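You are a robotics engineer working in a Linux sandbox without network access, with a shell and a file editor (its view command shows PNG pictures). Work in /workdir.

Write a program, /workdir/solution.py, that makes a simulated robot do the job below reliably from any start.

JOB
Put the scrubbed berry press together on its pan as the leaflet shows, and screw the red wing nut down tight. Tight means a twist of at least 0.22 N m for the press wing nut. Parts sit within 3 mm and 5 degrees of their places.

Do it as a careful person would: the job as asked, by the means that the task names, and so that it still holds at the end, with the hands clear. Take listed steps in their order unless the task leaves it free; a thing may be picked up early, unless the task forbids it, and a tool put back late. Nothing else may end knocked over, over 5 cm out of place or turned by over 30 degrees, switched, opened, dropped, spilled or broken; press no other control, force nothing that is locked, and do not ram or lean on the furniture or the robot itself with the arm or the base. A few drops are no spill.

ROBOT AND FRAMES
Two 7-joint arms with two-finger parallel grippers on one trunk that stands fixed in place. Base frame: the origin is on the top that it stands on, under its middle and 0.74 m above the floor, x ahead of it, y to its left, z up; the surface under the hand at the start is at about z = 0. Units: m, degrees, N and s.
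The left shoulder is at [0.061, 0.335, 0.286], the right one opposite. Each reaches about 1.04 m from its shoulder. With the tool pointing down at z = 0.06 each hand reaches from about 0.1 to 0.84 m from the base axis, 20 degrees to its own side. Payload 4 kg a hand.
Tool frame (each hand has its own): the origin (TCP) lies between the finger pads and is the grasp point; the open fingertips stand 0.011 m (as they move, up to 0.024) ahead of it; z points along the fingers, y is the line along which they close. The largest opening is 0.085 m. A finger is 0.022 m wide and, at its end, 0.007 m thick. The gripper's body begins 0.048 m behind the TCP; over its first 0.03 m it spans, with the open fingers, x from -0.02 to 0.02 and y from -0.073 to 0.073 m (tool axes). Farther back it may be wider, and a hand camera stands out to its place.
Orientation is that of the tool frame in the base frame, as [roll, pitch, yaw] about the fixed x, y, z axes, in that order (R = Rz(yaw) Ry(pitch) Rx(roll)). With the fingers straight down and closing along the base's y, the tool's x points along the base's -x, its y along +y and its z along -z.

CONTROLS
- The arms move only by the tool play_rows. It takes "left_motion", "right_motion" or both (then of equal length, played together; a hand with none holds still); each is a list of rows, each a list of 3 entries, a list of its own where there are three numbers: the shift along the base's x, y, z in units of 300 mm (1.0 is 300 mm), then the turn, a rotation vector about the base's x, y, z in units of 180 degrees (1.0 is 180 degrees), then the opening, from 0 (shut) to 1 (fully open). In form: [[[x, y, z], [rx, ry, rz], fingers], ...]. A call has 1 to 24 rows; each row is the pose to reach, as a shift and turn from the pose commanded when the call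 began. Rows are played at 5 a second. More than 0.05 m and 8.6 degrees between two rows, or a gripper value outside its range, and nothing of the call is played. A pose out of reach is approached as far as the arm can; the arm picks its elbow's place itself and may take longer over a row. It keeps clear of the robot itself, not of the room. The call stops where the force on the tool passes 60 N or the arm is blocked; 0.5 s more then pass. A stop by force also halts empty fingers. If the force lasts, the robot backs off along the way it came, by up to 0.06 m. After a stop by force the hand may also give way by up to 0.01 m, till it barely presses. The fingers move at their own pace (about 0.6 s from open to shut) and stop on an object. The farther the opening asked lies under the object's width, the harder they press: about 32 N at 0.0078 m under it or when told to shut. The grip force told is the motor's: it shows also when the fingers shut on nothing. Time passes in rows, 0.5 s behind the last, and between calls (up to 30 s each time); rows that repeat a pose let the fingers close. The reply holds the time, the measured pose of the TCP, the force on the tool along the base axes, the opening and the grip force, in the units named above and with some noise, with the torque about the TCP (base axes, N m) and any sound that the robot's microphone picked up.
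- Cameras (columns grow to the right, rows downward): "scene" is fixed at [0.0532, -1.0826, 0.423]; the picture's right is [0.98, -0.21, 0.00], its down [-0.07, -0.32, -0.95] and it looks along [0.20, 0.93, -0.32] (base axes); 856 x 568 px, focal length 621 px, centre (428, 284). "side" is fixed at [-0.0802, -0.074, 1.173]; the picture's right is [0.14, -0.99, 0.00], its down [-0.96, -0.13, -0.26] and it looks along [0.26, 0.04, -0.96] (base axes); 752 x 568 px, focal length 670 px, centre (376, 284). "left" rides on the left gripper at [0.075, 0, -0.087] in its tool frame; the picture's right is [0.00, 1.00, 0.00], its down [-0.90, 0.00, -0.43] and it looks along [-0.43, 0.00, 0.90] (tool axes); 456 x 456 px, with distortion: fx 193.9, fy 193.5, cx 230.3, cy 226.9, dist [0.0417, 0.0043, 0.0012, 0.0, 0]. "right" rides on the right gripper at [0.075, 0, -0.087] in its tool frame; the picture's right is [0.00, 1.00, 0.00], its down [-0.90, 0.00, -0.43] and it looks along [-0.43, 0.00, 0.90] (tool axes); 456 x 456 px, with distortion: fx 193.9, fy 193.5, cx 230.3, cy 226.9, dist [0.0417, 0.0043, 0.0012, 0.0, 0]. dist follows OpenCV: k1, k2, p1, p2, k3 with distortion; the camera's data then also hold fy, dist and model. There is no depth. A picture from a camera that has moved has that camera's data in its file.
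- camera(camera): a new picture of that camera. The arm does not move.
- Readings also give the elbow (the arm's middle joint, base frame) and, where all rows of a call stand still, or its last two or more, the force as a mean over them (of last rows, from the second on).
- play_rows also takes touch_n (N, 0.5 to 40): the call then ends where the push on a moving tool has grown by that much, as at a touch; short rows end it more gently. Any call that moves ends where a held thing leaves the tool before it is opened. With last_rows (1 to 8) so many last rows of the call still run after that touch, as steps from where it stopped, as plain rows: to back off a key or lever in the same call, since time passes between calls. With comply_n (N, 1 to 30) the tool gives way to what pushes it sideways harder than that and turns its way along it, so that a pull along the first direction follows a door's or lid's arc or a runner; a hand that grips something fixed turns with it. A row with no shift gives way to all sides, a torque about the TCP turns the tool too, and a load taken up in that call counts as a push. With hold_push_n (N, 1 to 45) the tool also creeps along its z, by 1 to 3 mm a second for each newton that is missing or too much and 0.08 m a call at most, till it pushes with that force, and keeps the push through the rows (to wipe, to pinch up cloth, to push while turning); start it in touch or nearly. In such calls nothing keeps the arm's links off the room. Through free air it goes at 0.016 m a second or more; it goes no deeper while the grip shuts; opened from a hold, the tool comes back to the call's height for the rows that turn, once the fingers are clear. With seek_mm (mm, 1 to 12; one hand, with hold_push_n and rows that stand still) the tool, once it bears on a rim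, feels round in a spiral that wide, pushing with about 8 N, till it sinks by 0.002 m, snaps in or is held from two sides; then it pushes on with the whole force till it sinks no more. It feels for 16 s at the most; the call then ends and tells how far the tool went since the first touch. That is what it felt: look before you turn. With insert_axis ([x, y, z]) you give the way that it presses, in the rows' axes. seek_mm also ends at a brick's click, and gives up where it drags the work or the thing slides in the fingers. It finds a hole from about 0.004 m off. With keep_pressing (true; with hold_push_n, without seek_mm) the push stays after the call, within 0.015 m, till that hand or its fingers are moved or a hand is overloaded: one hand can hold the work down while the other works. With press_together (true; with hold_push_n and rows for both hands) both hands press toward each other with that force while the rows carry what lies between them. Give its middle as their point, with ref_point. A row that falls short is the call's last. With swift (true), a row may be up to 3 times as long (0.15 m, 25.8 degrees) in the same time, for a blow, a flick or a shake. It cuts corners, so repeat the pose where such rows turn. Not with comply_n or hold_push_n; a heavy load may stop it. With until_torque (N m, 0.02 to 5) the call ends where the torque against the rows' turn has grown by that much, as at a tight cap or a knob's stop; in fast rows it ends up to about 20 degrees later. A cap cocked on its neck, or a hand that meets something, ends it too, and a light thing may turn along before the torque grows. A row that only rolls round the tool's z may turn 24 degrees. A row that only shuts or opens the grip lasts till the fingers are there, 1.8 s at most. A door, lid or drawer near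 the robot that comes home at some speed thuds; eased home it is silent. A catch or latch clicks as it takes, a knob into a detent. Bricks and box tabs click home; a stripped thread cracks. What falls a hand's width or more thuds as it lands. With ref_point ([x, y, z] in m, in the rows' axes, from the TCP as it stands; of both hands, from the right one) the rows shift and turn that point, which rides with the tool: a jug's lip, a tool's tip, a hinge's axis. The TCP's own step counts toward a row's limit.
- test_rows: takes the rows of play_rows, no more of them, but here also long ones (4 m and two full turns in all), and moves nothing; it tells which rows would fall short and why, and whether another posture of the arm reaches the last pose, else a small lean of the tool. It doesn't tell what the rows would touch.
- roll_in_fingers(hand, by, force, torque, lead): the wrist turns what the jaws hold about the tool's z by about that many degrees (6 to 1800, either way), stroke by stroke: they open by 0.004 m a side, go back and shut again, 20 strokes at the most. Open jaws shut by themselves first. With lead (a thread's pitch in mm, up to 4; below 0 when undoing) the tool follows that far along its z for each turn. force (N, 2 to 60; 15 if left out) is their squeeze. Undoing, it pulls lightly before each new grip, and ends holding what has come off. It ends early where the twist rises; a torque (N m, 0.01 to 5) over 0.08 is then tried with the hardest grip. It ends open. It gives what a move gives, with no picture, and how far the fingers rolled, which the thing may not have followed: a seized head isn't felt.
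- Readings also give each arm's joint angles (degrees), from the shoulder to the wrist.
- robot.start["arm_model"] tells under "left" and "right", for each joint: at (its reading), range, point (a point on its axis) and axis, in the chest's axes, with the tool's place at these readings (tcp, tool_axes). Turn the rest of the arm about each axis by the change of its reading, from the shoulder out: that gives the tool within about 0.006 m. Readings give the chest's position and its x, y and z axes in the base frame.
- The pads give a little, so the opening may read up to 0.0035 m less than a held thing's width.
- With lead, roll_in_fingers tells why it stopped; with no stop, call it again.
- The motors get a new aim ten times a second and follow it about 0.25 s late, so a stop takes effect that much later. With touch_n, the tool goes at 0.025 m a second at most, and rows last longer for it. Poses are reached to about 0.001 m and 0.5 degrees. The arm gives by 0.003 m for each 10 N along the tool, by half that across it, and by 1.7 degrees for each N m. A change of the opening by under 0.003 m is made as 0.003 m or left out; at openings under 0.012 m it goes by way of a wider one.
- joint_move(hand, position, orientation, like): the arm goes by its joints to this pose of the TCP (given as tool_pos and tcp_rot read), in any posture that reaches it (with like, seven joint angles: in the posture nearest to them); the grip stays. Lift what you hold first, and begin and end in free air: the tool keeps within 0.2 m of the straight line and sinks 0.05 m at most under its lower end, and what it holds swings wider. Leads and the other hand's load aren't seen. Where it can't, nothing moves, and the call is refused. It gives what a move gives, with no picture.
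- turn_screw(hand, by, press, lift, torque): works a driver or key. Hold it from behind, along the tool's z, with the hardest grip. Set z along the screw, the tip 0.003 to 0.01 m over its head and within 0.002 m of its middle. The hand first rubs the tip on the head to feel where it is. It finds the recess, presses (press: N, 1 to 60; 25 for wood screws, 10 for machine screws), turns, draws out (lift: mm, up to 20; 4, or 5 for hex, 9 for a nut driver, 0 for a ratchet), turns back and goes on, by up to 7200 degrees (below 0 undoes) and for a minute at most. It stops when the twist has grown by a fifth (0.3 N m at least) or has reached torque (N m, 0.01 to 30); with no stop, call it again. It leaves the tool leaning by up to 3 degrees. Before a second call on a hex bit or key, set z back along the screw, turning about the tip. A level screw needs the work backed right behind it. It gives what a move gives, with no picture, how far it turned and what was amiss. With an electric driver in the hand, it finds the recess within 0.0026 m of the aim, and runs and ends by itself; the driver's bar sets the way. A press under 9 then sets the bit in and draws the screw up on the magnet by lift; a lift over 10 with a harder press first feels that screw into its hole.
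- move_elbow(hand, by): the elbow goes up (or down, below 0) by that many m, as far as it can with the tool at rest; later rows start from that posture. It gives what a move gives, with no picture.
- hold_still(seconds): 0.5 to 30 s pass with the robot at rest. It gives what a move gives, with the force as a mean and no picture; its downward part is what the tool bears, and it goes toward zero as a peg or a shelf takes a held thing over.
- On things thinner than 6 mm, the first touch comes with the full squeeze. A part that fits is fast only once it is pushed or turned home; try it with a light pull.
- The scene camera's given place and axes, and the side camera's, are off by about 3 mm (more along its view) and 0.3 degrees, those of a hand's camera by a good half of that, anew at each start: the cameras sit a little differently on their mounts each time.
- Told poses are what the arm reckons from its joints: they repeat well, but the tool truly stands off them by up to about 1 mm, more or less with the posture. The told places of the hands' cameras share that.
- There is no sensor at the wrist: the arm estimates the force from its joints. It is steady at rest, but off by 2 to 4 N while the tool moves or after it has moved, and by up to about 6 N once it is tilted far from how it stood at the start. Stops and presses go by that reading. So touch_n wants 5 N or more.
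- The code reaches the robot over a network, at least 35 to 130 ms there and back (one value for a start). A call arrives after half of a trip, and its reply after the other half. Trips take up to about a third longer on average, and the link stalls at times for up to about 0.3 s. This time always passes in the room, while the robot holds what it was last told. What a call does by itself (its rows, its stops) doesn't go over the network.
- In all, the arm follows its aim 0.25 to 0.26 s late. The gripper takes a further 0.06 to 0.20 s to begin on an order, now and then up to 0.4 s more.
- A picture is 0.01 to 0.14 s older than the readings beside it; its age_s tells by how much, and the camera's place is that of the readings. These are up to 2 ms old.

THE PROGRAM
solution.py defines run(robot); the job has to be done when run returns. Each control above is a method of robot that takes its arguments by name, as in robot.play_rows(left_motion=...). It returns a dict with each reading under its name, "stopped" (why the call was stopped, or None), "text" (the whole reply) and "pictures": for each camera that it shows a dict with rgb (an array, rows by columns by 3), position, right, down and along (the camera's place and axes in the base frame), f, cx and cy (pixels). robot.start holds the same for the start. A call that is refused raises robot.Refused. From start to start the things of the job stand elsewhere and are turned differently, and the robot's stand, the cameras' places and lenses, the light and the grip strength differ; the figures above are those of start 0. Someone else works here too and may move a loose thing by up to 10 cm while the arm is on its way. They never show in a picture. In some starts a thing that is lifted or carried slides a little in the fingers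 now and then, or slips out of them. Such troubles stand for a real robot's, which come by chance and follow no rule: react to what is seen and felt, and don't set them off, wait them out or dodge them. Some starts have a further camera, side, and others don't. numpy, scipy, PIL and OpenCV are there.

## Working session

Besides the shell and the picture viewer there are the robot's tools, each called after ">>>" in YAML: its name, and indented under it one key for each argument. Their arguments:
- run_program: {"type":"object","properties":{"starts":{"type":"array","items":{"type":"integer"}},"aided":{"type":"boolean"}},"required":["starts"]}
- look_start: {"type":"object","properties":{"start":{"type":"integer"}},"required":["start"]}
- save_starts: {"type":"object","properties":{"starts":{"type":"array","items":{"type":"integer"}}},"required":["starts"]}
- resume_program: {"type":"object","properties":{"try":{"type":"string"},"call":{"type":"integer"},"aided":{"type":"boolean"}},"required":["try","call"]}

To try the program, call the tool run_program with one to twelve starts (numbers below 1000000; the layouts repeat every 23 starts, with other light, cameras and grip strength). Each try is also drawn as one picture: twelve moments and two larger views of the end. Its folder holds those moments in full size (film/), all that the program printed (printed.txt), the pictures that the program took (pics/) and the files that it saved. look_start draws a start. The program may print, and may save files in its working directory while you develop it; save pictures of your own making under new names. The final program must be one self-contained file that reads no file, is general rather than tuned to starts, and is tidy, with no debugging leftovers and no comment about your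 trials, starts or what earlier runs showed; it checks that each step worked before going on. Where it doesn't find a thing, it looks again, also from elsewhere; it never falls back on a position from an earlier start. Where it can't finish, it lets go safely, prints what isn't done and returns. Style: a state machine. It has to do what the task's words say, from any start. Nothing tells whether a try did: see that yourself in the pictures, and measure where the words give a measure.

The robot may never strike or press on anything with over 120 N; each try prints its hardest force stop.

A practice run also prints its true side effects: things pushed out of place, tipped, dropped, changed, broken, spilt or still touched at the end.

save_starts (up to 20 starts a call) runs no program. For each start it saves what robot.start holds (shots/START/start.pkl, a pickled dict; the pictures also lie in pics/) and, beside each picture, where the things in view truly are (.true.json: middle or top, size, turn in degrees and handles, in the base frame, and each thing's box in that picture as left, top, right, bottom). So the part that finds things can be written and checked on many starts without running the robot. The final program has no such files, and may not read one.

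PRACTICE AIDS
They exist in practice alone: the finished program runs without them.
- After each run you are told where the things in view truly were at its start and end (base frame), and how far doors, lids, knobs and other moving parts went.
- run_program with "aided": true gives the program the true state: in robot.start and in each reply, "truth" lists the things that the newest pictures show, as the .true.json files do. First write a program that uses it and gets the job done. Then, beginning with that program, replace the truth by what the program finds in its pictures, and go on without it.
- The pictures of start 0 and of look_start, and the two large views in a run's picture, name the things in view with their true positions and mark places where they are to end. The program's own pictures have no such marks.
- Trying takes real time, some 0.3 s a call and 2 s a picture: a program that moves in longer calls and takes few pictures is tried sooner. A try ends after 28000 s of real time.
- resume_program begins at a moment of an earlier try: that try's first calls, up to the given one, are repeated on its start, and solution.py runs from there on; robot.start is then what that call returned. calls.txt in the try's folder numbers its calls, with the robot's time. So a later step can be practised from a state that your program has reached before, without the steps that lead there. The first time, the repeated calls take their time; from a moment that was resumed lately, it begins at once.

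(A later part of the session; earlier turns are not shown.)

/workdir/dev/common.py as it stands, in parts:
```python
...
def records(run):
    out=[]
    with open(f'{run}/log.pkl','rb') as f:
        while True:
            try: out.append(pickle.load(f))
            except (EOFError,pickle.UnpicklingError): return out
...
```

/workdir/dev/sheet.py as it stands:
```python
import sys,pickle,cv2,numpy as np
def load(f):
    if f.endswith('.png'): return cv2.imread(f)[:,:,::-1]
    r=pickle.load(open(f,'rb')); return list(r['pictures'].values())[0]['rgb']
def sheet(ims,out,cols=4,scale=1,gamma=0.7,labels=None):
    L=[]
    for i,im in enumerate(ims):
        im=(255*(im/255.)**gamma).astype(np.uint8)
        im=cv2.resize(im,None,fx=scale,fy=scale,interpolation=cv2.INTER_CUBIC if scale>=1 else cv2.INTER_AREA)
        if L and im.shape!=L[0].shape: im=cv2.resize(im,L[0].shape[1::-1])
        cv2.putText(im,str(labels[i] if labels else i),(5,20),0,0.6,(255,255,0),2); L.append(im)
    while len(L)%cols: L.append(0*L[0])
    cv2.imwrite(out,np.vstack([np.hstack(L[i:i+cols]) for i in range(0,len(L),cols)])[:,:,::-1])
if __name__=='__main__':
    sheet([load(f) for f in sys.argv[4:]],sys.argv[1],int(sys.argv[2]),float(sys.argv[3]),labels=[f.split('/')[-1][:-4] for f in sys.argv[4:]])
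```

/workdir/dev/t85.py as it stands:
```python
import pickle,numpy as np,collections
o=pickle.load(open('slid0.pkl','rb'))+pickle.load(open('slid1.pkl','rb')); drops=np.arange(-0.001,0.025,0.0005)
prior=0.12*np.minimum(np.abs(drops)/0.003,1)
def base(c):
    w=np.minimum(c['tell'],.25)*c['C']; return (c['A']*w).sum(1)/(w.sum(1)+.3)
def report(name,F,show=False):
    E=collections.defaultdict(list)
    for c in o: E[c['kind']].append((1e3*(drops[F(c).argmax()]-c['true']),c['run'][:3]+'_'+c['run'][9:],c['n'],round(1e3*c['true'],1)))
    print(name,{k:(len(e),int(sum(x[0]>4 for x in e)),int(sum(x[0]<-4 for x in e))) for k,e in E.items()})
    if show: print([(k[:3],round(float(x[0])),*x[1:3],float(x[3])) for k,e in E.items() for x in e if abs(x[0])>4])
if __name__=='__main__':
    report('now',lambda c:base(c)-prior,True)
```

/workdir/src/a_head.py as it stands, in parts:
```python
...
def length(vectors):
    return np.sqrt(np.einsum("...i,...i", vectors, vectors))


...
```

```bash
cd /workdir && sed -n 296,392p src/j_job.py; cat dev/t84.py; cat dev/fake.py; cat dev/hook.py
```

```text
                if support(found, near, others)[0] > part.kind.sure + 0.1:
                    part.pose = found.pose

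    def pan_in(self, views, *held):
        """The pan as these views show it, which share their errors with all else that is measured in them."""
        spread = 0.0005, 0.0005, 0.0003, 0, 0, 0.1
        return refined(self.pans[self.active], views, spread, (*self.world.things, *held), reaches=(2.5, 2))

    def measure(self):
        """Takes the held part's place in the hand from a picture; gives the pan as the same picture shows it.

        A part that was picked up toppled may also sit turned between the pads.
        """
        task = self.task
        view = task.arm.look()
        held = slid(Body(task.part.shape, view.tool @ inverse(task.hold)), view)
        if task.part.pose[2, 2] < 0.98:
            held = swung(held, view)
        if task.part.kind is HOOP:
            held = sagged(held, view, apply(view.tool, (0, 0, fingertip(task.grip.width) - 0.005)))
        task.hold = inverse(held.pose) @ view.tool
        return self.pan_in([view], held)

    def is_seated(self, part, seat, views):
        """Whether the part has the seat's pose, with a margin for what a picture can't tell."""
        others = self.world.occluders(part)
        if part.kind is HOOP and likeliest(HOOP, [part, *cocked(part, views, others)], views, others) is not part:
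            return False
        if part.kind is STAVE and support(Body(STAVE_ENDS, part.pose), views, others)[0] < 0.18:
            return False
        errors = difference(part.pose @ part.kind.turns, self.pan_in(views).pose @ seat.pose)
        turned = length(errors[:, 3:5] if seat.any_turn or not part.kind.period else errors[:, 3:]).min()
        return length(errors[0, :3]) < 0.0022 and turned < 4

    # ------------------------------------------------------------ the states that find things

    def locate_pan(self):
        """Finds the pan, from where the hands are or else from higher up."""
        if self.setbacks:
            for arm in self.arms:
                roll = 60 * np.sign(arm.posture[6])
                arm.go(shift(z=min(0.05, 0.5 - arm.height)) @ arm.aim @ turn("z", roll))
                self.views.append(arm.look())
        pan = find_pan(self.views)
        if not pan:
            raise Setback("the pan was not found")
        self.world, self.views, self.setbacks = World(self.arms, pan), [], 0
        return self.survey

    def survey(self):
        """Measures the pan with each hand's camera, and takes pictures of the whole bench."""
        world, pan_views = self.world, []
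        centre = world.pan.pose[:3, 3]
        self.park(self.arms[1])
        for arm in self.arms:
            outward, near = heading(centre - arm.kinematics.shoulder) + 13 * self.setbacks * (-1) ** self.setbacks, []
            for swing, tilt, height in ((-110, 0, 0.33), (-40, 15, 0.4), (40, 0, 0.33), (110, 15, 0.4)):
                azimuth = outward + swing * arm.side
                eye = centre + apply(turn("z", azimuth), (0 if tilt else 0.06, 0, height))
                near += self.look_from([arm], eye, azimuth + np.array([-10, 0, 10]), [tilt])
            if len(near) < 3:
                raise Setback("the pan could not be seen from enough sides")
            self.pans[arm] = calibrate(arm.lens, world.pan, near)
            pan_views += near
            self.views += near + self.look_over_side(arm)
        turned = turn_to_outlet(self.pans[arm], pan_views)
        if turned is None:
            raise Setback("the pan's outlet was not found")
        self.pans = {arm: Body(PAN, pan.pose @ turned) for arm, pan in self.pans.items()}
        world.pan, self.setbacks = self.pans[arm], 0
        return self.take_stock

    def take_stock(self):
        """Finds the leaflet, the rack and the loose parts in the pictures, after a setback in more of them."""
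        world = self.world
        for arm in self.arms[::-1] if self.setbacks else ():
            self.views += self.look_over_side(arm)
        world.things, parts = [], []
        leaflet = find_leaflet(self.views, world.pan)
        if leaflet:
            world.furniture[-1] = leaflet
        elif self.setbacks < 2:
            raise Setback("the leaflet was not found")
        for kind in (FULL_RACK, PRESS_PLATE, NUT, COLLAR, SPACER, HOOP, DRAIN_PLATE, STRAINER):
            count = max(1, sum(seat.kind is kind for seat in SEATS))
            found = candidates(kind, self.views, *world.bench, world.occluders(), count)
            if len(found) < count:
                raise Setback(f"the {kind.name} was not found")
            if kind is FULL_RACK:
                self.rack = Body(RACK, found[0].pose)
                parts += [Part(STAVE.shape, self.rack.pose @ slot, STAVE) for slot in SLOTS]
            else:
                parts += [Part(kind.shape, body.pose, kind) for body in found]
            world.things = [self.rack] + parts
        self.parts, self.views, self.setbacks = parts, [], 0
        return self.choose

"""per-drop features of all in-hand views -> slid*.pkl"""
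from fake import *
drops=np.arange(-0.001,0.025,0.0005); out=[]
for d in sorted(glob.glob('/workdir/runs/02[3-9]*'))[int(sys.argv[1])::2]:
    run=d.split('/')[-1]
    if not os.path.exists(d+'/snap.pkl') or not os.path.exists(d+'/log.pkl'): continue
    N=[int(l.split()[0][1:]) for l in open(d+'/printed.txt') if ' inhand ' in l]; S=snaps(run)
    for a,b in zip(S,S[1:]+[dict(n=1e9)]):
        if a['what']!='carry': continue
        ns=[n for n in N if a['n']<n<=b['n']][:2]
        if not ns: continue
        j=restore(run,a['n'],'carry'); t=j.task
        for k,n in enumerate(ns):
            v=views_of(j,n,n)[0]; body=Body(t.part.shape,v.tool@inverse(t.hold))
            T=[x for x in v.truth if KIND[x['name']] is t.part.kind]
            if not T: continue
            tr=min(T,key=lambda x:length(np.array(x['centre'])-body.middle+.01*UP)); off=body.middle-tr['centre']
            if length(off[:2])>.005 or abs(tr['tilt']-angle_between(body.pose[:3,2],UP))>5 and tr['tilt']<170: continue
            e=body.visible_edges(v); P=apply(body.pose,e[:,:3]); px,nr=v.outline(P,e[:,3:]@body.pose[:3,:3].T)
            tell=((v.project(P-.001*UP)-px)*nr).sum(1)**2; Q=v.project(P-drops[:,None,None]*UP)
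            inner=P+.003*unit(body.middle-P)
            out.append(dict(run=run,n=n,k=k,kind=t.part.kind.name,true=off[2],up=t.part.pose[2,2]>.98,toup=body.pose[2,2]>.9,A=v.agreement(Q,nr).astype('f4'),C=lookup(v.clear,Q).astype('f4'),tell=tell,z=P[:,2]-body.points[:,2].min(),tint=tinted(t.part.kind,v,inner-drops[:,None,None]*UP),hold=t.hold))
pickle.dump(out,open(f'slid{sys.argv[1]}.pkl','wb'))
"""A kinematic stand-in for dry runs of the planning code."""
from common import *
class Fake:
    class Refused(Exception): pass
    def __init__(s,start):
        s.start=start; s.v=dict(start); s.k={h:Kinematics(start,h) for h in('left','right')}; s.n=0
    def setq(s,h,q):
        T=s.k[h].pose(q); s.v[h+'_joint angles']=np.degrees(q).tolist(); s.v[h+'_tool_pos']=T[:3,3].tolist(); s.v[h+'_tcp_rot']=Rotation.from_matrix(T[:3,:3]).as_euler('xyz',degrees=True).tolist()
    def joint_move(s,hand,position,orientation,like):
        s.n+=1; s.setq(hand,np.radians(like)); print('  jm',hand,np.round(like),np.round(position,3)); return dict(s.v)
    def camera(s,camera): return {'pictures':{camera:s.start['pictures'][camera]}}
def snaps(run):
    out=[]
    with open(f'/workdir/runs/{run}/snap.pkl','rb') as f:
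        while True:
            try: s=pickle.load(f)
            except (EOFError,pickle.UnpicklingError): return out
            if s: out.append(s)
_R={}
def recs(run):
    if run not in _R: _R.clear(); _R[run]=records('/workdir/runs/'+run)
    return _R[run]
def restore(run,n,what=None):
    """the job as it was at the last snapshot up to call n"""
    s=[s for s in snaps(run) if s['n']<=n and what in(None,s['what'])][-1]; f=Fake(recs(run)[0][2]); j=Job(f)
    for a,q,(m,c),o in zip(j.arms,s['q'],s['lens'],s['opening']): f.setq(a.hand,q); a.lens.mount,a.lens.cast=m,c; f.v[a.hand+'_gripper_width']=o
    j.readings.values.update(f.v)
    j.world=w=World(j.arms,Body(PAN,s['pan'])); j.pans={a:Body(PAN,p) for a,p in zip(j.arms,s['pans'])}
    if s['leaf'] is not None: w.furniture[-1]=Body(LEAFLET,s['leaf'])
    j.rack=Body(RACK,s['rack']); j.parts=[Part(KINDS[k].shape,p,KINDS[k],None if i is None else SEATS[i]) for k,p,i,_ in s['parts']]
    w.things=[j.rack]+[p for p,x in zip(j.parts,s['parts']) if x[3]]; j.active=None if s['active'] is None else j.arms[s['active']]; j.setbacks=s['setbacks']; t=s['task']
    if t:
        p=j.parts[t['part']]; seat=next((x for x in SEATS if np.allclose(x.pose,t['seat']) and x.kind is p.kind),None) or Seat(p.kind,t['seat'],0)
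        j.task=Task(p,seat,j.arms[t['arm']],Grip(*t['grip'],.02),Way(t['end'],t['course'],t['hold'] is None,0,t['top']),t['foot'],t['hold'])
    j.snap=s; j.run_name=run
    return j
def views_of(j,a,b):
    R=recs(j.run_name); V=[]; last=R[0][2]
    for i,(n,kw,r) in enumerate(R[:b+1]):
        if isinstance(r,dict) and 'left_tool_pos' in r: last=r
        if n=='camera' and i>=a:
            h=kw['camera']; arm=j.arms[h=='right']; v=View(r['pictures'][h],arm.lens,toolpose(last,h),min(.085,last[h+'_gripper_width'])); v.n=i; v.truth=r.get('truth') or []; V.append(v)
    return V
def staves_only():
    Job.open_seats=property(lambda s:[seat for seat in SEATS[6:14] if not any(p.seat is seat for p in s.parts)])


# ---- dev hook
import pickle as _pickle, time as _time, traceback as _tb
np.set_printoptions(precision=4, suppress=True, linewidth=220)
_L = {'r': {}, 'n': 0, 'sup': None}
def _wrap(owner, name, after=None, before=None):
    f = owner[name] if isinstance(owner, dict) else getattr(owner, name, None)
    if f is None: return
    def g(*a, **k):
        b = before(*a, **k) if before else None
        out = f(*a, **k)
        if after: after(b, out, *a, **k)
        return out
    g.__name__ = name
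    if isinstance(owner, dict): owner[name] = g
    else: setattr(owner, name, g)
def _mm(v): return np.round(np.array(v) * 1e3, 1).tolist()
def _truth(body):
    T = _L['r'].get('truth')
    if not T: return None
    t = min(T, key=lambda t: length(np.array(t['centre']) - body.middle))
    return t if length(np.array(t['centre']) - body.middle) < 0.03 else None
def _err(body, R=np.eye(3)):
    t = _truth(body)
    return ('err', _mm((body.middle - t['centre']) @ R), 'tilt', t['tilt']) if t else ()
def _sight(b, out, job, part, *a, **k):
    print('@%d sight' % _L['n'], part.kind.name, out, np.round(_L['sup'], 2).tolist(), _mm((part.pose - b)[:2, 3]), *_err(part, part.pose[:3, :3] if part.kind is STAVE else np.eye(3)))
def _inhand(b, out, body, view, *a, **k):
    print('@%d inhand' % _L['n'], _mm((body.pose - out.pose)[2, 3]), *_err(out, np.column_stack([unit(view.tool[:3, 0] * [1, 1, 0]), view.tool[:3, 1], UP])))
def _measure(b, out, job):
    print('      pan', _mm((out.pose - job.pans[job.task.arm].pose)[:3, 3]))
def _choose(b, out, job):
    t = job.task
    if t and out and out.__name__ == 'approach':
        print('@%d CHOOSE' % _L['n'], t.part.kind.name, SEATS.index(t.seat) if t.seat in SEATS else 'ASIDE', t.arm.hand, 'grip', (t.part.kind.grips + t.part.kind.spare_grips + t.part.kind.lying_grips).index(t.grip), 'course', t.way.course[0, 0], 'tilt', round(angle_between(t.part.pose[:3, 2], UP)), 'to tilt', round(angle_between(t.seat.pose[:3, 2], UP)), 'cost', round(t.way.cost, 1), _mm(t.part.pose[:2, 3]), 'cpu', round(_time.process_time()))
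def _nut(b, out, job):
    t = job.task
    print('@%d nut' % _L['n'], t.strokes, 'torque', t.torque, 'z', _mm(t.part.pose[2, 3] - t.seat.pose[2, 3]), 'lag', round(wrapped(heading(t.part.pose[:2, 0]) - heading(t.arm.pose[:2, 0]), 180)), np.round(_L['sup'], 2).tolist(), 'q7', round(np.degrees(t.arm.posture[6])))
def _release(job):
    print('@%d release' % _L['n'], job.task.part.kind.name, 'off', _mm(job.task.arm.pose[:3, 3] - job.task.way.end[:3, 3]))
def _cands(b, out, kind, *a, **k):
    print('@%d found' % _L['n'], kind.name, [np.round(c.pose[:2, 3], 3).tolist() for c in out])
def _search(b, out, job):
    p = job.task.part
    print('@%d search' % _L['n'], p.kind.name, _mm(p.middle), 'tilt', round(angle_between(p.pose[:3, 2], UP)), *_err(p))
def _likeliest(b, out, kind, bodies, views, others, fav=()):
    print('@%d likeliest' % _L['n'], sorted({(round(float(s), 2), n, round(angle_between(b.pose[:3, 2], UP))) for b in [*bodies, *fav] for s, n in [support(b, views, others)]})[::-1][:5])
def _swung(b, out, body, view, *a):
    print('@%d swung' % _L['n'], np.round(difference(out.pose, body.pose).reshape(2, 3) @ view.tool[:3, :3] * [[1e3], [1]], 1).ravel().tolist(), 'sup', round(support(out, [view])[0], 2), 'tilt', round(angle_between(out.pose[:3, 2], UP), 1), *_err(out))
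def _rise(arm, h, *a, **k):
    if h < 0.3 and _tb.extract_stack()[-3].name == 'insert': print('@%d PROBE' % _L['n'], round(arm.height, 4))
def _snapshot(job, what, n):
    w, t = job.world, job.task
    if not w or not job.parts: return None
    return dict(what=what, n=n, parts=[(p.kind.name, p.pose.copy(), SEATS.index(p.seat) if p.seat else None, p in w.things) for p in job.parts],
                rack=job.rack.pose.copy(), pan=w.pan.pose, pans=[job.pans[a].pose for a in job.arms], leaf=w.furniture[-1].pose if w.furniture[-1].shape is LEAFLET else None,
                lens=[(a.lens.mount, a.lens.cast) for a in job.arms], q=[a.posture for a in job.arms], opening=[a.opening for a in job.arms], active=job.active and job.arms.index(job.active), setbacks=job.setbacks,
                task=t and dict(part=job.parts.index(t.part), arm=job.arms.index(t.arm), foot=t.foot.copy(), seat=t.seat.pose, grip=(t.grip.pose, t.grip.width), end=t.way.end, course=t.way.course, top=t.way.top, hold=t.hold))
def _snap(what):
    def before(job):
        with open('snap.pkl', 'ab') as f: _pickle.dump(_snapshot(job, what, _L['n']), f)
    return before
if 'Job' in globals():
    for _w in ('choose', 'search', 'approach', 'carry'): _wrap(Job, _w, None, _snap(_w))
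    _wrap(globals(), 'support', lambda b, out, *a, **k: _L.update(sup=out))
    _wrap(Job, 'search', _search); _wrap(globals(), 'likeliest', _likeliest); _wrap(globals(), 'swung', _swung)
    _wrap(globals(), 'slid', _inhand); _wrap(globals(), 'candidates', _cands)
    _wrap(Job, 'sight', _sight, lambda job, part, *a, **k: part.pose.copy()); _wrap(Job, 'measure', _measure); _wrap(Job, 'choose', _choose)
    _wrap(Job, 'inspect_nut', _nut); _wrap(Job, 'release', None, _release); _wrap(Arm, 'rise_to', None, _rise)
class _Logged:
    def __init__(s, robot):
        s.robot, s.start, s.Refused, s.n = robot, robot.start, robot.Refused, 0
        s.f = open('log.pkl', 'wb'); _pickle.dump(('start', {}, robot.start), s.f); s.t0 = _time.time()
    def __getattr__(s, name):
        def call(**kw):
            s.n += 1; t = _time.time()
            try:
                r = getattr(s.robot, name)(**kw)
            except s.robot.Refused as e:
                _pickle.dump((name, kw, str(e)), s.f); print('   #%d' % s.n, name, 'REFUSED', e); raise
            _pickle.dump((name, kw, r), s.f); s.f.flush(); _L['r'] = r; _L['n'] = s.n
            h = kw.get('hand') or kw.get('camera') or ('left' if 'left_motion' in kw else 'right')
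            o = {k: v for k, v in kw.items() if not k.endswith('motion') and k not in ('hand', 'position', 'orientation')}
            if 'like' in o: o['like'] = np.round(o['like']).astype(int).tolist()
            if h + '_tool_pos' in r:
                known = set(s.start) | {'truth'}
                extra = {k: v for k, v in r.items() if k not in known and 'mean' not in k and 'joints allow' not in k}
                print('   #%d %.1fs(%d)' % (s.n, r['time_s'], _time.time() - s.t0), name[:5], h[0], len(kw.get(h + '_motion', '')), o or '', r[h + '_tool_pos'], r[h + '_tcp_rot'], 'F', r[h + '_wrist_force'], 'T', r[h + '_ft_torque'],
                      'w', r[h + '_gripper_width'], r[h + '_grip_force'], 'q', np.round(r[h + '_joint angles']).astype(int).tolist(), r['stopped'] or '', extra or '', list(r['pictures']) or '')
            else:
                print('   #%d' % s.n, name, o, '' if name == 'camera' else r['text'][:300])
            return r
        return call
_run = run
def run(robot):
    try:
        _run(_Logged(robot))
    except Exception:
        print(_tb.format_exc())
    print('cpu', _time.process_time())
    print('\n' * 3000)
```

```bash
cd /workdir/dev && cat > t86.py <<'E'
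from t85 import *
import t85
t85.o=[c for c in o if c['true']>-0.003]
report('now',lambda c:base(c)-prior,True)
def w_all(c,eps,zmax):
    w=(np.minimum(c['tell'],.25)+eps*(c['z']<zmax))*c['C']; return (c['A']*w).sum(1)/(w.sum(1)+.3)
for eps in (.02,.05,.1,.2):
    for zmax in (.015,.03,1):
        report(f'all {eps} {zmax}',lambda c:w_all(c,eps,zmax)-prior)
def tint(c,k,zmax):
    m=(c['z']<zmax)*c['C']; return base(c)+k*(c['tint']*m).sum(1)/(m.sum(1)+.3)
for k in (.2,.4,.8):
    for zmax in (.002,.01,.02): report(f'tint {k} {zmax}',lambda c:tint(c,k,zmax)-prior)
for s in (.15,.2,.3): report(f'slope {s}',lambda c:base(c)-prior-s*np.maximum(drops,0)/.025)
E
python3 t86.py
```

```text
now {'drain plate': (76, 0, 0), 'strainer': (65, 0, 0), 'press plate': (62, 0, 0), 'spacer': (190, 0, 0), 'stave': (805, 14, 1), 'hoop': (56, 7, 0), 'collar': (56, 0, 0)}
[('sta', 5, '026_37', 444, 0.0), ('sta', 6, '026_37', 448, -0.1), ('sta', 12, '026_43', 405, -0.2), ('sta', 20, '028_42', 324, 3.6), ('sta', 7, '028_42', 603, 4.4), ('sta', 5, '028_55', 602, 0.2), ('sta', 5, '029_49', 284, -0.7), ('sta', 25, '029_53', 395, -0.3), ('sta', -4, '029_56', 189, 4.9), ('sta', 5, '028_46', 783, -0.6), ('sta', 5, '028_54', 772, -0.5), ('sta', 25, '029_46', 260, -0.1), ('sta', 23, '029_60', 181, 0.3), ('sta', 4, '029_60', 345, -0.2), ('sta', 25, '029_60', 371, -0.2), ('hoo', 6, '026_37', 516, 19.0), ('hoo', 5, '026_37', 520, 19.1), ('hoo', 6, '028_42', 632, 18.7), ('hoo', 6, '028_42', 635, 18.7), ('hoo', 5, '028_55', 844, 18.3), ('hoo', 6, '028_55', 848, 17.5), ('hoo', 5, '028_54', 798, 15.3)]
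all 0.02 0.015 {'drain plate': (76, 0, 0), 'strainer': (65, 0, 0), 'press plate': (62, 0, 0), 'spacer': (190, 0, 0), 'stave': (805, 13, 3), 'hoop': (56, 7, 0), 'collar': (56, 0, 0)}
all 0.02 0.03 {'drain plate': (76, 0, 0), 'strainer': (65, 0, 0), 'press plate': (62, 0, 0), 'spacer': (190, 0, 0), 'stave': (805, 13, 3), 'hoop': (56, 7, 0), 'collar': (56, 0, 0)}
all 0.02 1 {'drain plate': (76, 0, 0), 'strainer': (65, 0, 0), 'press plate': (62, 0, 0), 'spacer': (190, 0, 0), 'stave': (805, 11, 3), 'hoop': (56, 7, 0), 'collar': (56, 0, 0)}
all 0.05 0.015 {'drain plate': (76, 0, 0), 'strainer': (65, 0, 0), 'press plate': (62, 0, 0), 'spacer': (190, 0, 0), 'stave': (805, 12, 4), 'hoop': (56, 7, 0), 'collar': (56, 0, 0)}
all 0.05 0.03 {'drain plate': (76, 0, 0), 'strainer': (65, 0, 0), 'press plate': (62, 0, 0), 'spacer': (190, 0, 0), 'stave': (805, 13, 6), 'hoop': (56, 7, 0), 'collar': (56, 0, 0)}
all 0.05 1 {'drain plate': (76, 0, 0), 'strainer': (65, 0, 0), 'press plate': (62, 0, 0), 'spacer': (190, 0, 0), 'stave': (805, 7, 7), 'hoop': (56, 7, 0), 'collar': (56, 0, 0)}
all 0.1 0.015 {'drain plate': (76, 0, 0), 'strainer': (65, 0, 0), 'press plate': (62, 0, 0), 'spacer': (190, 0, 0), 'stave': (805, 14, 7), 'hoop': (56, 7, 0), 'collar': (56, 0, 0)}
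all 0.1 0.03 {'drain plate': (76, 0, 0), 'strainer': (65, 0, 0), 'press plate': (62, 0, 0), 'spacer': (190, 0, 0), 'stave': (805, 9, 10), 'hoop': (56, 7, 0), 'collar': (56, 0, 0)}
all 0.1 1 {'drain plate': (76, 0, 0), 'strainer': (65, 0, 0), 'press plate': (62, 0, 0), 'spacer': (190, 0, 0), 'stave': (805, 3, 14), 'hoop': (56, 7, 0), 'collar': (56, 0, 0)}
all 0.2 0.015 {'drain plate': (76, 0, 0), 'strainer': (65, 0, 0), 'press plate': (62, 0, 0), 'spacer': (190, 0, 0), 'stave': (805, 14, 10), 'hoop': (56, 7, 0), 'collar': (56, 0, 0)}
all 0.2 0.03 {'drain plate': (76, 0, 0), 'strainer': (65, 0, 0), 'press plate': (62, 0, 0), 'spacer': (190, 0, 0), 'stave': (805, 8, 16), 'hoop': (56, 7, 0), 'collar': (56, 0, 0)}
all 0.2 1 {'drain plate': (76, 0, 0), 'strainer': (65, 0, 0), 'press plate': (62, 0, 0), 'spacer': (190, 0, 0), 'stave': (805, 4, 21), 'hoop': (56, 7, 0), 'collar': (56, 0, 0)}
tint 0.2 0.002 {'drain plate': (76, 0, 0), 'strainer': (65, 0, 0), 'press plate': (62, 0, 0), 'spacer': (190, 0, 0), 'stave': (805, 11, 1), 'hoop': (56, 7, 0), 'collar': (56, 0, 0)}
tint 0.2 0.01 {'drain plate': (76, 0, 0), 'strainer': (65, 0, 0), 'press plate': (62, 0, 0), 'spacer': (190, 0, 0), 'stave': (805, 11, 1), 'hoop': (56, 7, 0), 'collar': (56, 0, 0)}
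tint 0.2 0.02 {'drain plate': (76, 0, 0), 'strainer': (65, 0, 0), 'press plate': (62, 0, 0), 'spacer': (190, 0, 0), 'stave': (805, 11, 1), 'hoop': (56, 7, 0), 'collar': (56, 0, 0)}
tint 0.4 0.002 {'drain plate': (76, 0, 0), 'strainer': (65, 0, 0), 'press plate': (62, 0, 0), 'spacer': (190, 0, 0), 'stave': (805, 9, 1), 'hoop': (56, 7, 0), 'collar': (56, 0, 0)}
tint 0.4 0.01 {'drain plate': (76, 0, 0), 'strainer': (65, 0, 0), 'press plate': (62, 0, 0), 'spacer': (190, 0, 0), 'stave': (805, 11, 1), 'hoop': (56, 7, 0), 'collar': (56, 0, 0)}
tint 0.4 0.02 {'drain plate': (76, 0, 0), 'strainer': (65, 0, 0), 'press plate': (62, 0, 0), 'spacer': (190, 0, 0), 'stave': (805, 10, 1), 'hoop': (56, 7, 2), 'collar': (56, 0, 0)}
tint 0.8 0.002 {'drain plate': (76, 0, 0), 'strainer': (65, 2, 0), 'press plate': (62, 0, 0), 'spacer': (190, 2, 0), 'stave': (805, 11, 1), 'hoop': (56, 7, 3), 'collar': (56, 0, 0)}
tint 0.8 0.01 {'drain plate': (76, 0, 0), 'strainer': (65, 2, 0), 'press plate': (62, 0, 0), 'spacer': (190, 2, 0), 'stave': (805, 9, 2), 'hoop': (56, 7, 3), 'collar': (56, 0, 0)}
tint 0.8 0.02 {'drain plate': (76, 0, 0), 'strainer': (65, 0, 0), 'press plate': (62, 0, 0), 'spacer': (190, 2, 0), 'stave': (805, 11, 1), 'hoop': (56, 4, 6), 'collar': (56, 0, 0)}
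slope 0.15 {'drain plate': (76, 0, 0), 'strainer': (65, 0, 0), 'press plate': (62, 0, 0), 'spacer': (190, 0, 0), 'stave': (805, 8, 3), 'hoop': (56, 7, 0), 'collar': (56, 0, 0)}
slope 0.2 {'drain plate': (76, 0, 0), 'strainer': (65, 0, 0), 'press plate': (62, 0, 0), 'spacer': (190, 0, 0), 'stave': (805, 7, 3), 'hoop': (56, 7, 0), 'collar': (56, 0, 0)}
slope 0.3 {'drain plate': (76, 0, 0), 'strainer': (65, 0, 0), 'press plate': (62, 0, 0), 'spacer': (190, 0, 0), 'stave': (805, 4, 3), 'hoop': (56, 7, 0), 'collar': (56, 0, 0)}
```

```bash
cd /workdir; cat dev/ed.py; ls runs | sed 's/_start.*//' | uniq -c | tr '\n' ' '; df -h /workdir | tail -1
```

```text
# notes (dev only)
Leaflet order: strainer->outlet hole; drain plate (hub up); press plate (boss up); 3 spacers; 8 staves; hoop (lugs up, at +-90deg to outlet); collar; wing nut.
Pan bolted. ring top z~.065, rim z~.068, floor ~.05, spindle top ~.185. start0 pan ~(0.3153,-0.1235) outlet toward -x
play_rows: 'stopped' None even when falling short (joint 7 limit +-175). tool yaw psi (rz(psi)@DOWN): forbidden psi = azimuth from shoulder; centre = camera facing away from shoulder.
dev/xlib.py explore lib, dev/geo.py camera helpers, dev/sheet.py contact sheets. print lots of dots at end is useless; output tail is shown in the tool reply.
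camera() reply has no readings. Falling short adds key "<hand> hand out of reach, approached as far as the arm can"; test_rows -> 'every row is in reach' key.
Gripper (tool frame): pad x+-.011, z -.013...024 (shut), rounded corners; links x+-.02 z<-.02; palm z=-.048; body r=.0375 z<-.10; box x -.033..-.055, z -.083..-.12, y+-.021;
 camera cube corners (x,z) (.064,-.091),(.085,-.082),(.1,-.105); wrist module x .04-.08 z -.14..-.17 y+-.046. wrist 0.3095 behind TCP, must be >=.245 from shoulder.
Parts: press plate d.09x.016, boss d.05 to .03, hole .025; spacer d.054x.022 hole .0155 (chamfer); strainer stem d.019x.012, flange d.029, body d.025 to .036.
Plan: grasp rings with tool tilted ~48deg about closing axis (camera on top) so that the spindle passes the palm.
Robot's row IK == unweighted pseudo-inverse (my emulation within 1deg). Pockets: apothem ~50.7..62, length ~37; ring walls 46.3-50.7, 62-66.5
drain: disc d.09x.003, hub d.023 to .02, dots on top only. nut: hub d.031x.030, wings d.011 at z.021, balls d.019 at +-.05. stave foot chamfered ~2mm. collar d.044x.01 hole .0155.
hoop: flange apothem .053...065 top z .018, skirt inner ~.062, lugs 30x4 to z .044 along its local x; same grey as table; one-lug grasp holds fine.
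tip(w) = -0.0325+sqrt(.0572^2-(w/2-.0052)^2)
Program is built from src/*.py by ./build.sh (concatenation); dev hooks are in dev/, appended only for practice.
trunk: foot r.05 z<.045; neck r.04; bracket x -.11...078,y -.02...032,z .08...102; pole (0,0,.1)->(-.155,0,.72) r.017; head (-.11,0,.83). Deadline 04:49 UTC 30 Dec
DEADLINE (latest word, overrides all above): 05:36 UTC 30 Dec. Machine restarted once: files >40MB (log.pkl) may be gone
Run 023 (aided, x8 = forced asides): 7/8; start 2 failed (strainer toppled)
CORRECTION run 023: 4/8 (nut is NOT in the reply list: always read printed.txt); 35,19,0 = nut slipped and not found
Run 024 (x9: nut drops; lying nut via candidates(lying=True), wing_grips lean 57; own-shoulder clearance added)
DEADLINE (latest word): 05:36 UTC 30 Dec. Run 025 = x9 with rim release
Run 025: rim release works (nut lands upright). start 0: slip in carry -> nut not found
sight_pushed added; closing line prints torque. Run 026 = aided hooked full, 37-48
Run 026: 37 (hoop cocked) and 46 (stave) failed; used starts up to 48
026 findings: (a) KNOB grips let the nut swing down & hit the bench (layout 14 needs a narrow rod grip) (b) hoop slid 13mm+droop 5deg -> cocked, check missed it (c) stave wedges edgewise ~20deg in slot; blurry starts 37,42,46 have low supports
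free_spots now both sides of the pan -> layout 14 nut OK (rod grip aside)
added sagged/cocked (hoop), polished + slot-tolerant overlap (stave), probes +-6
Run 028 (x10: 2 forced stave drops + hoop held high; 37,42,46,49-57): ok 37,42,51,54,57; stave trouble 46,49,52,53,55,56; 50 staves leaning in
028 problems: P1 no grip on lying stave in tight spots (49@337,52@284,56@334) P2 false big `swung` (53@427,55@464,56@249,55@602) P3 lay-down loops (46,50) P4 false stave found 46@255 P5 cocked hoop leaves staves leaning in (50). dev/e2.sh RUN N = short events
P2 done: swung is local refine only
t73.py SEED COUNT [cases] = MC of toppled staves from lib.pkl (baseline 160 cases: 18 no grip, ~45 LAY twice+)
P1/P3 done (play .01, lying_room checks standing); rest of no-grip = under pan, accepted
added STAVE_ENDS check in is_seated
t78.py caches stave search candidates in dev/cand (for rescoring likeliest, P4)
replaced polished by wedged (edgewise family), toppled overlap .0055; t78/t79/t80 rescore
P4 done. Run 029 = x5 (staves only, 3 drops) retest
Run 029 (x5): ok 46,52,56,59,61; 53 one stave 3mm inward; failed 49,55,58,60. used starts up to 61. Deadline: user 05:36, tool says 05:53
def sub(f,a,b):
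    f='/workdir/src/'+f; s=open(f).read(); assert s.count(a)==1,(f,a,s.count(a)); open(f,'w').write(s.replace(a,b))
def between(f,a,b,new):
    f='/workdir/src/'+f; s=open(f).read(); i=s.index(a); j=s.index(b,i) if b else len(s); open(f,'w').write(s[:i]+new+s[j:])
      1 003       1 004       1 005       1 006       1 007       1 008       2 009      12 010       4 011       4 012       8 013       1 014       1 015      10 016       8 017      10 018      12 019       8 020       6 021       8 022       8 023       6 024       6 025      12 026       1 027      12 028      10 029 /dev/vda        252G   11G   71G  13% /
```

```bash
cd /workdir/dev && cat > t87.py <<'E'
"""which things jump while untouched (the mover)"""
from common import *
import collections
for d in sorted(glob.glob('/workdir/runs/02[36]*')):
    if not os.path.exists(d+'/log.pkl'): continue
    R=records(d); first_seen={}; out=[]
    for i,(n,kw,r) in enumerate(R):
        if not isinstance(r,dict): continue
        for t in r.get('truth') or []:
            if 'rack' in t['name'] or 'leaf' in t['name']:
                c=np.array(t['centre']); p=first_seen.setdefault(t['name'],c)
                if length(c-p)>.002: out.append((i,t['name'],np.round(c-p,3).tolist())); first_seen[t['name']]=c
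    print(d[-12:],list(first_seen),out, [l.strip()[:70] for l in open(d+'/printed.txt') if 'not where' in l][:3])
E
python3 t87.py
```

```text
s/023_start0 [] [] []
/023_start14 [] [] []
/023_start19 [] [] ['Setback in approach: the collar is not where it was']
s/023_start2 [] [] ['Setback in approach: the strainer is not where it was']
/023_start30 [] [] []
/023_start35 [] [] ['Setback in approach: the spacer is not where it was']
s/023_start6 [] [] ['Setback in approach: the wing nut is not where it was']
s/023_start8 [] [] ['Setback in approach: the stave is not where it was']
/026_start37 [] [] ['Setback in approach: the press plate is not where it was', 'Setback in approach: the stave is not where it was']
/026_start38 [] [] ['Setback in approach: the spacer is not where it was']
/026_start39 [] [] ['Setback in approach: the spacer is not where it was']
/026_start40 [] [] []
/026_start41 [] [] ['Setback in approach: the spacer is not where it was']
/026_start42 [] [] ['Setback in approach: the strainer is not where it was', 'Setback in approach: the stave is not where it was', 'Setback in approach: the stave is not where it was']
/026_start43 [] [] []
/026_start44 [] [] []
/026_start45 [] [] []
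/026_start46 [] [] []
/026_start47 [] [] ['Setback in approach: the spacer is not where it was']
/026_start48 [] [] []
```

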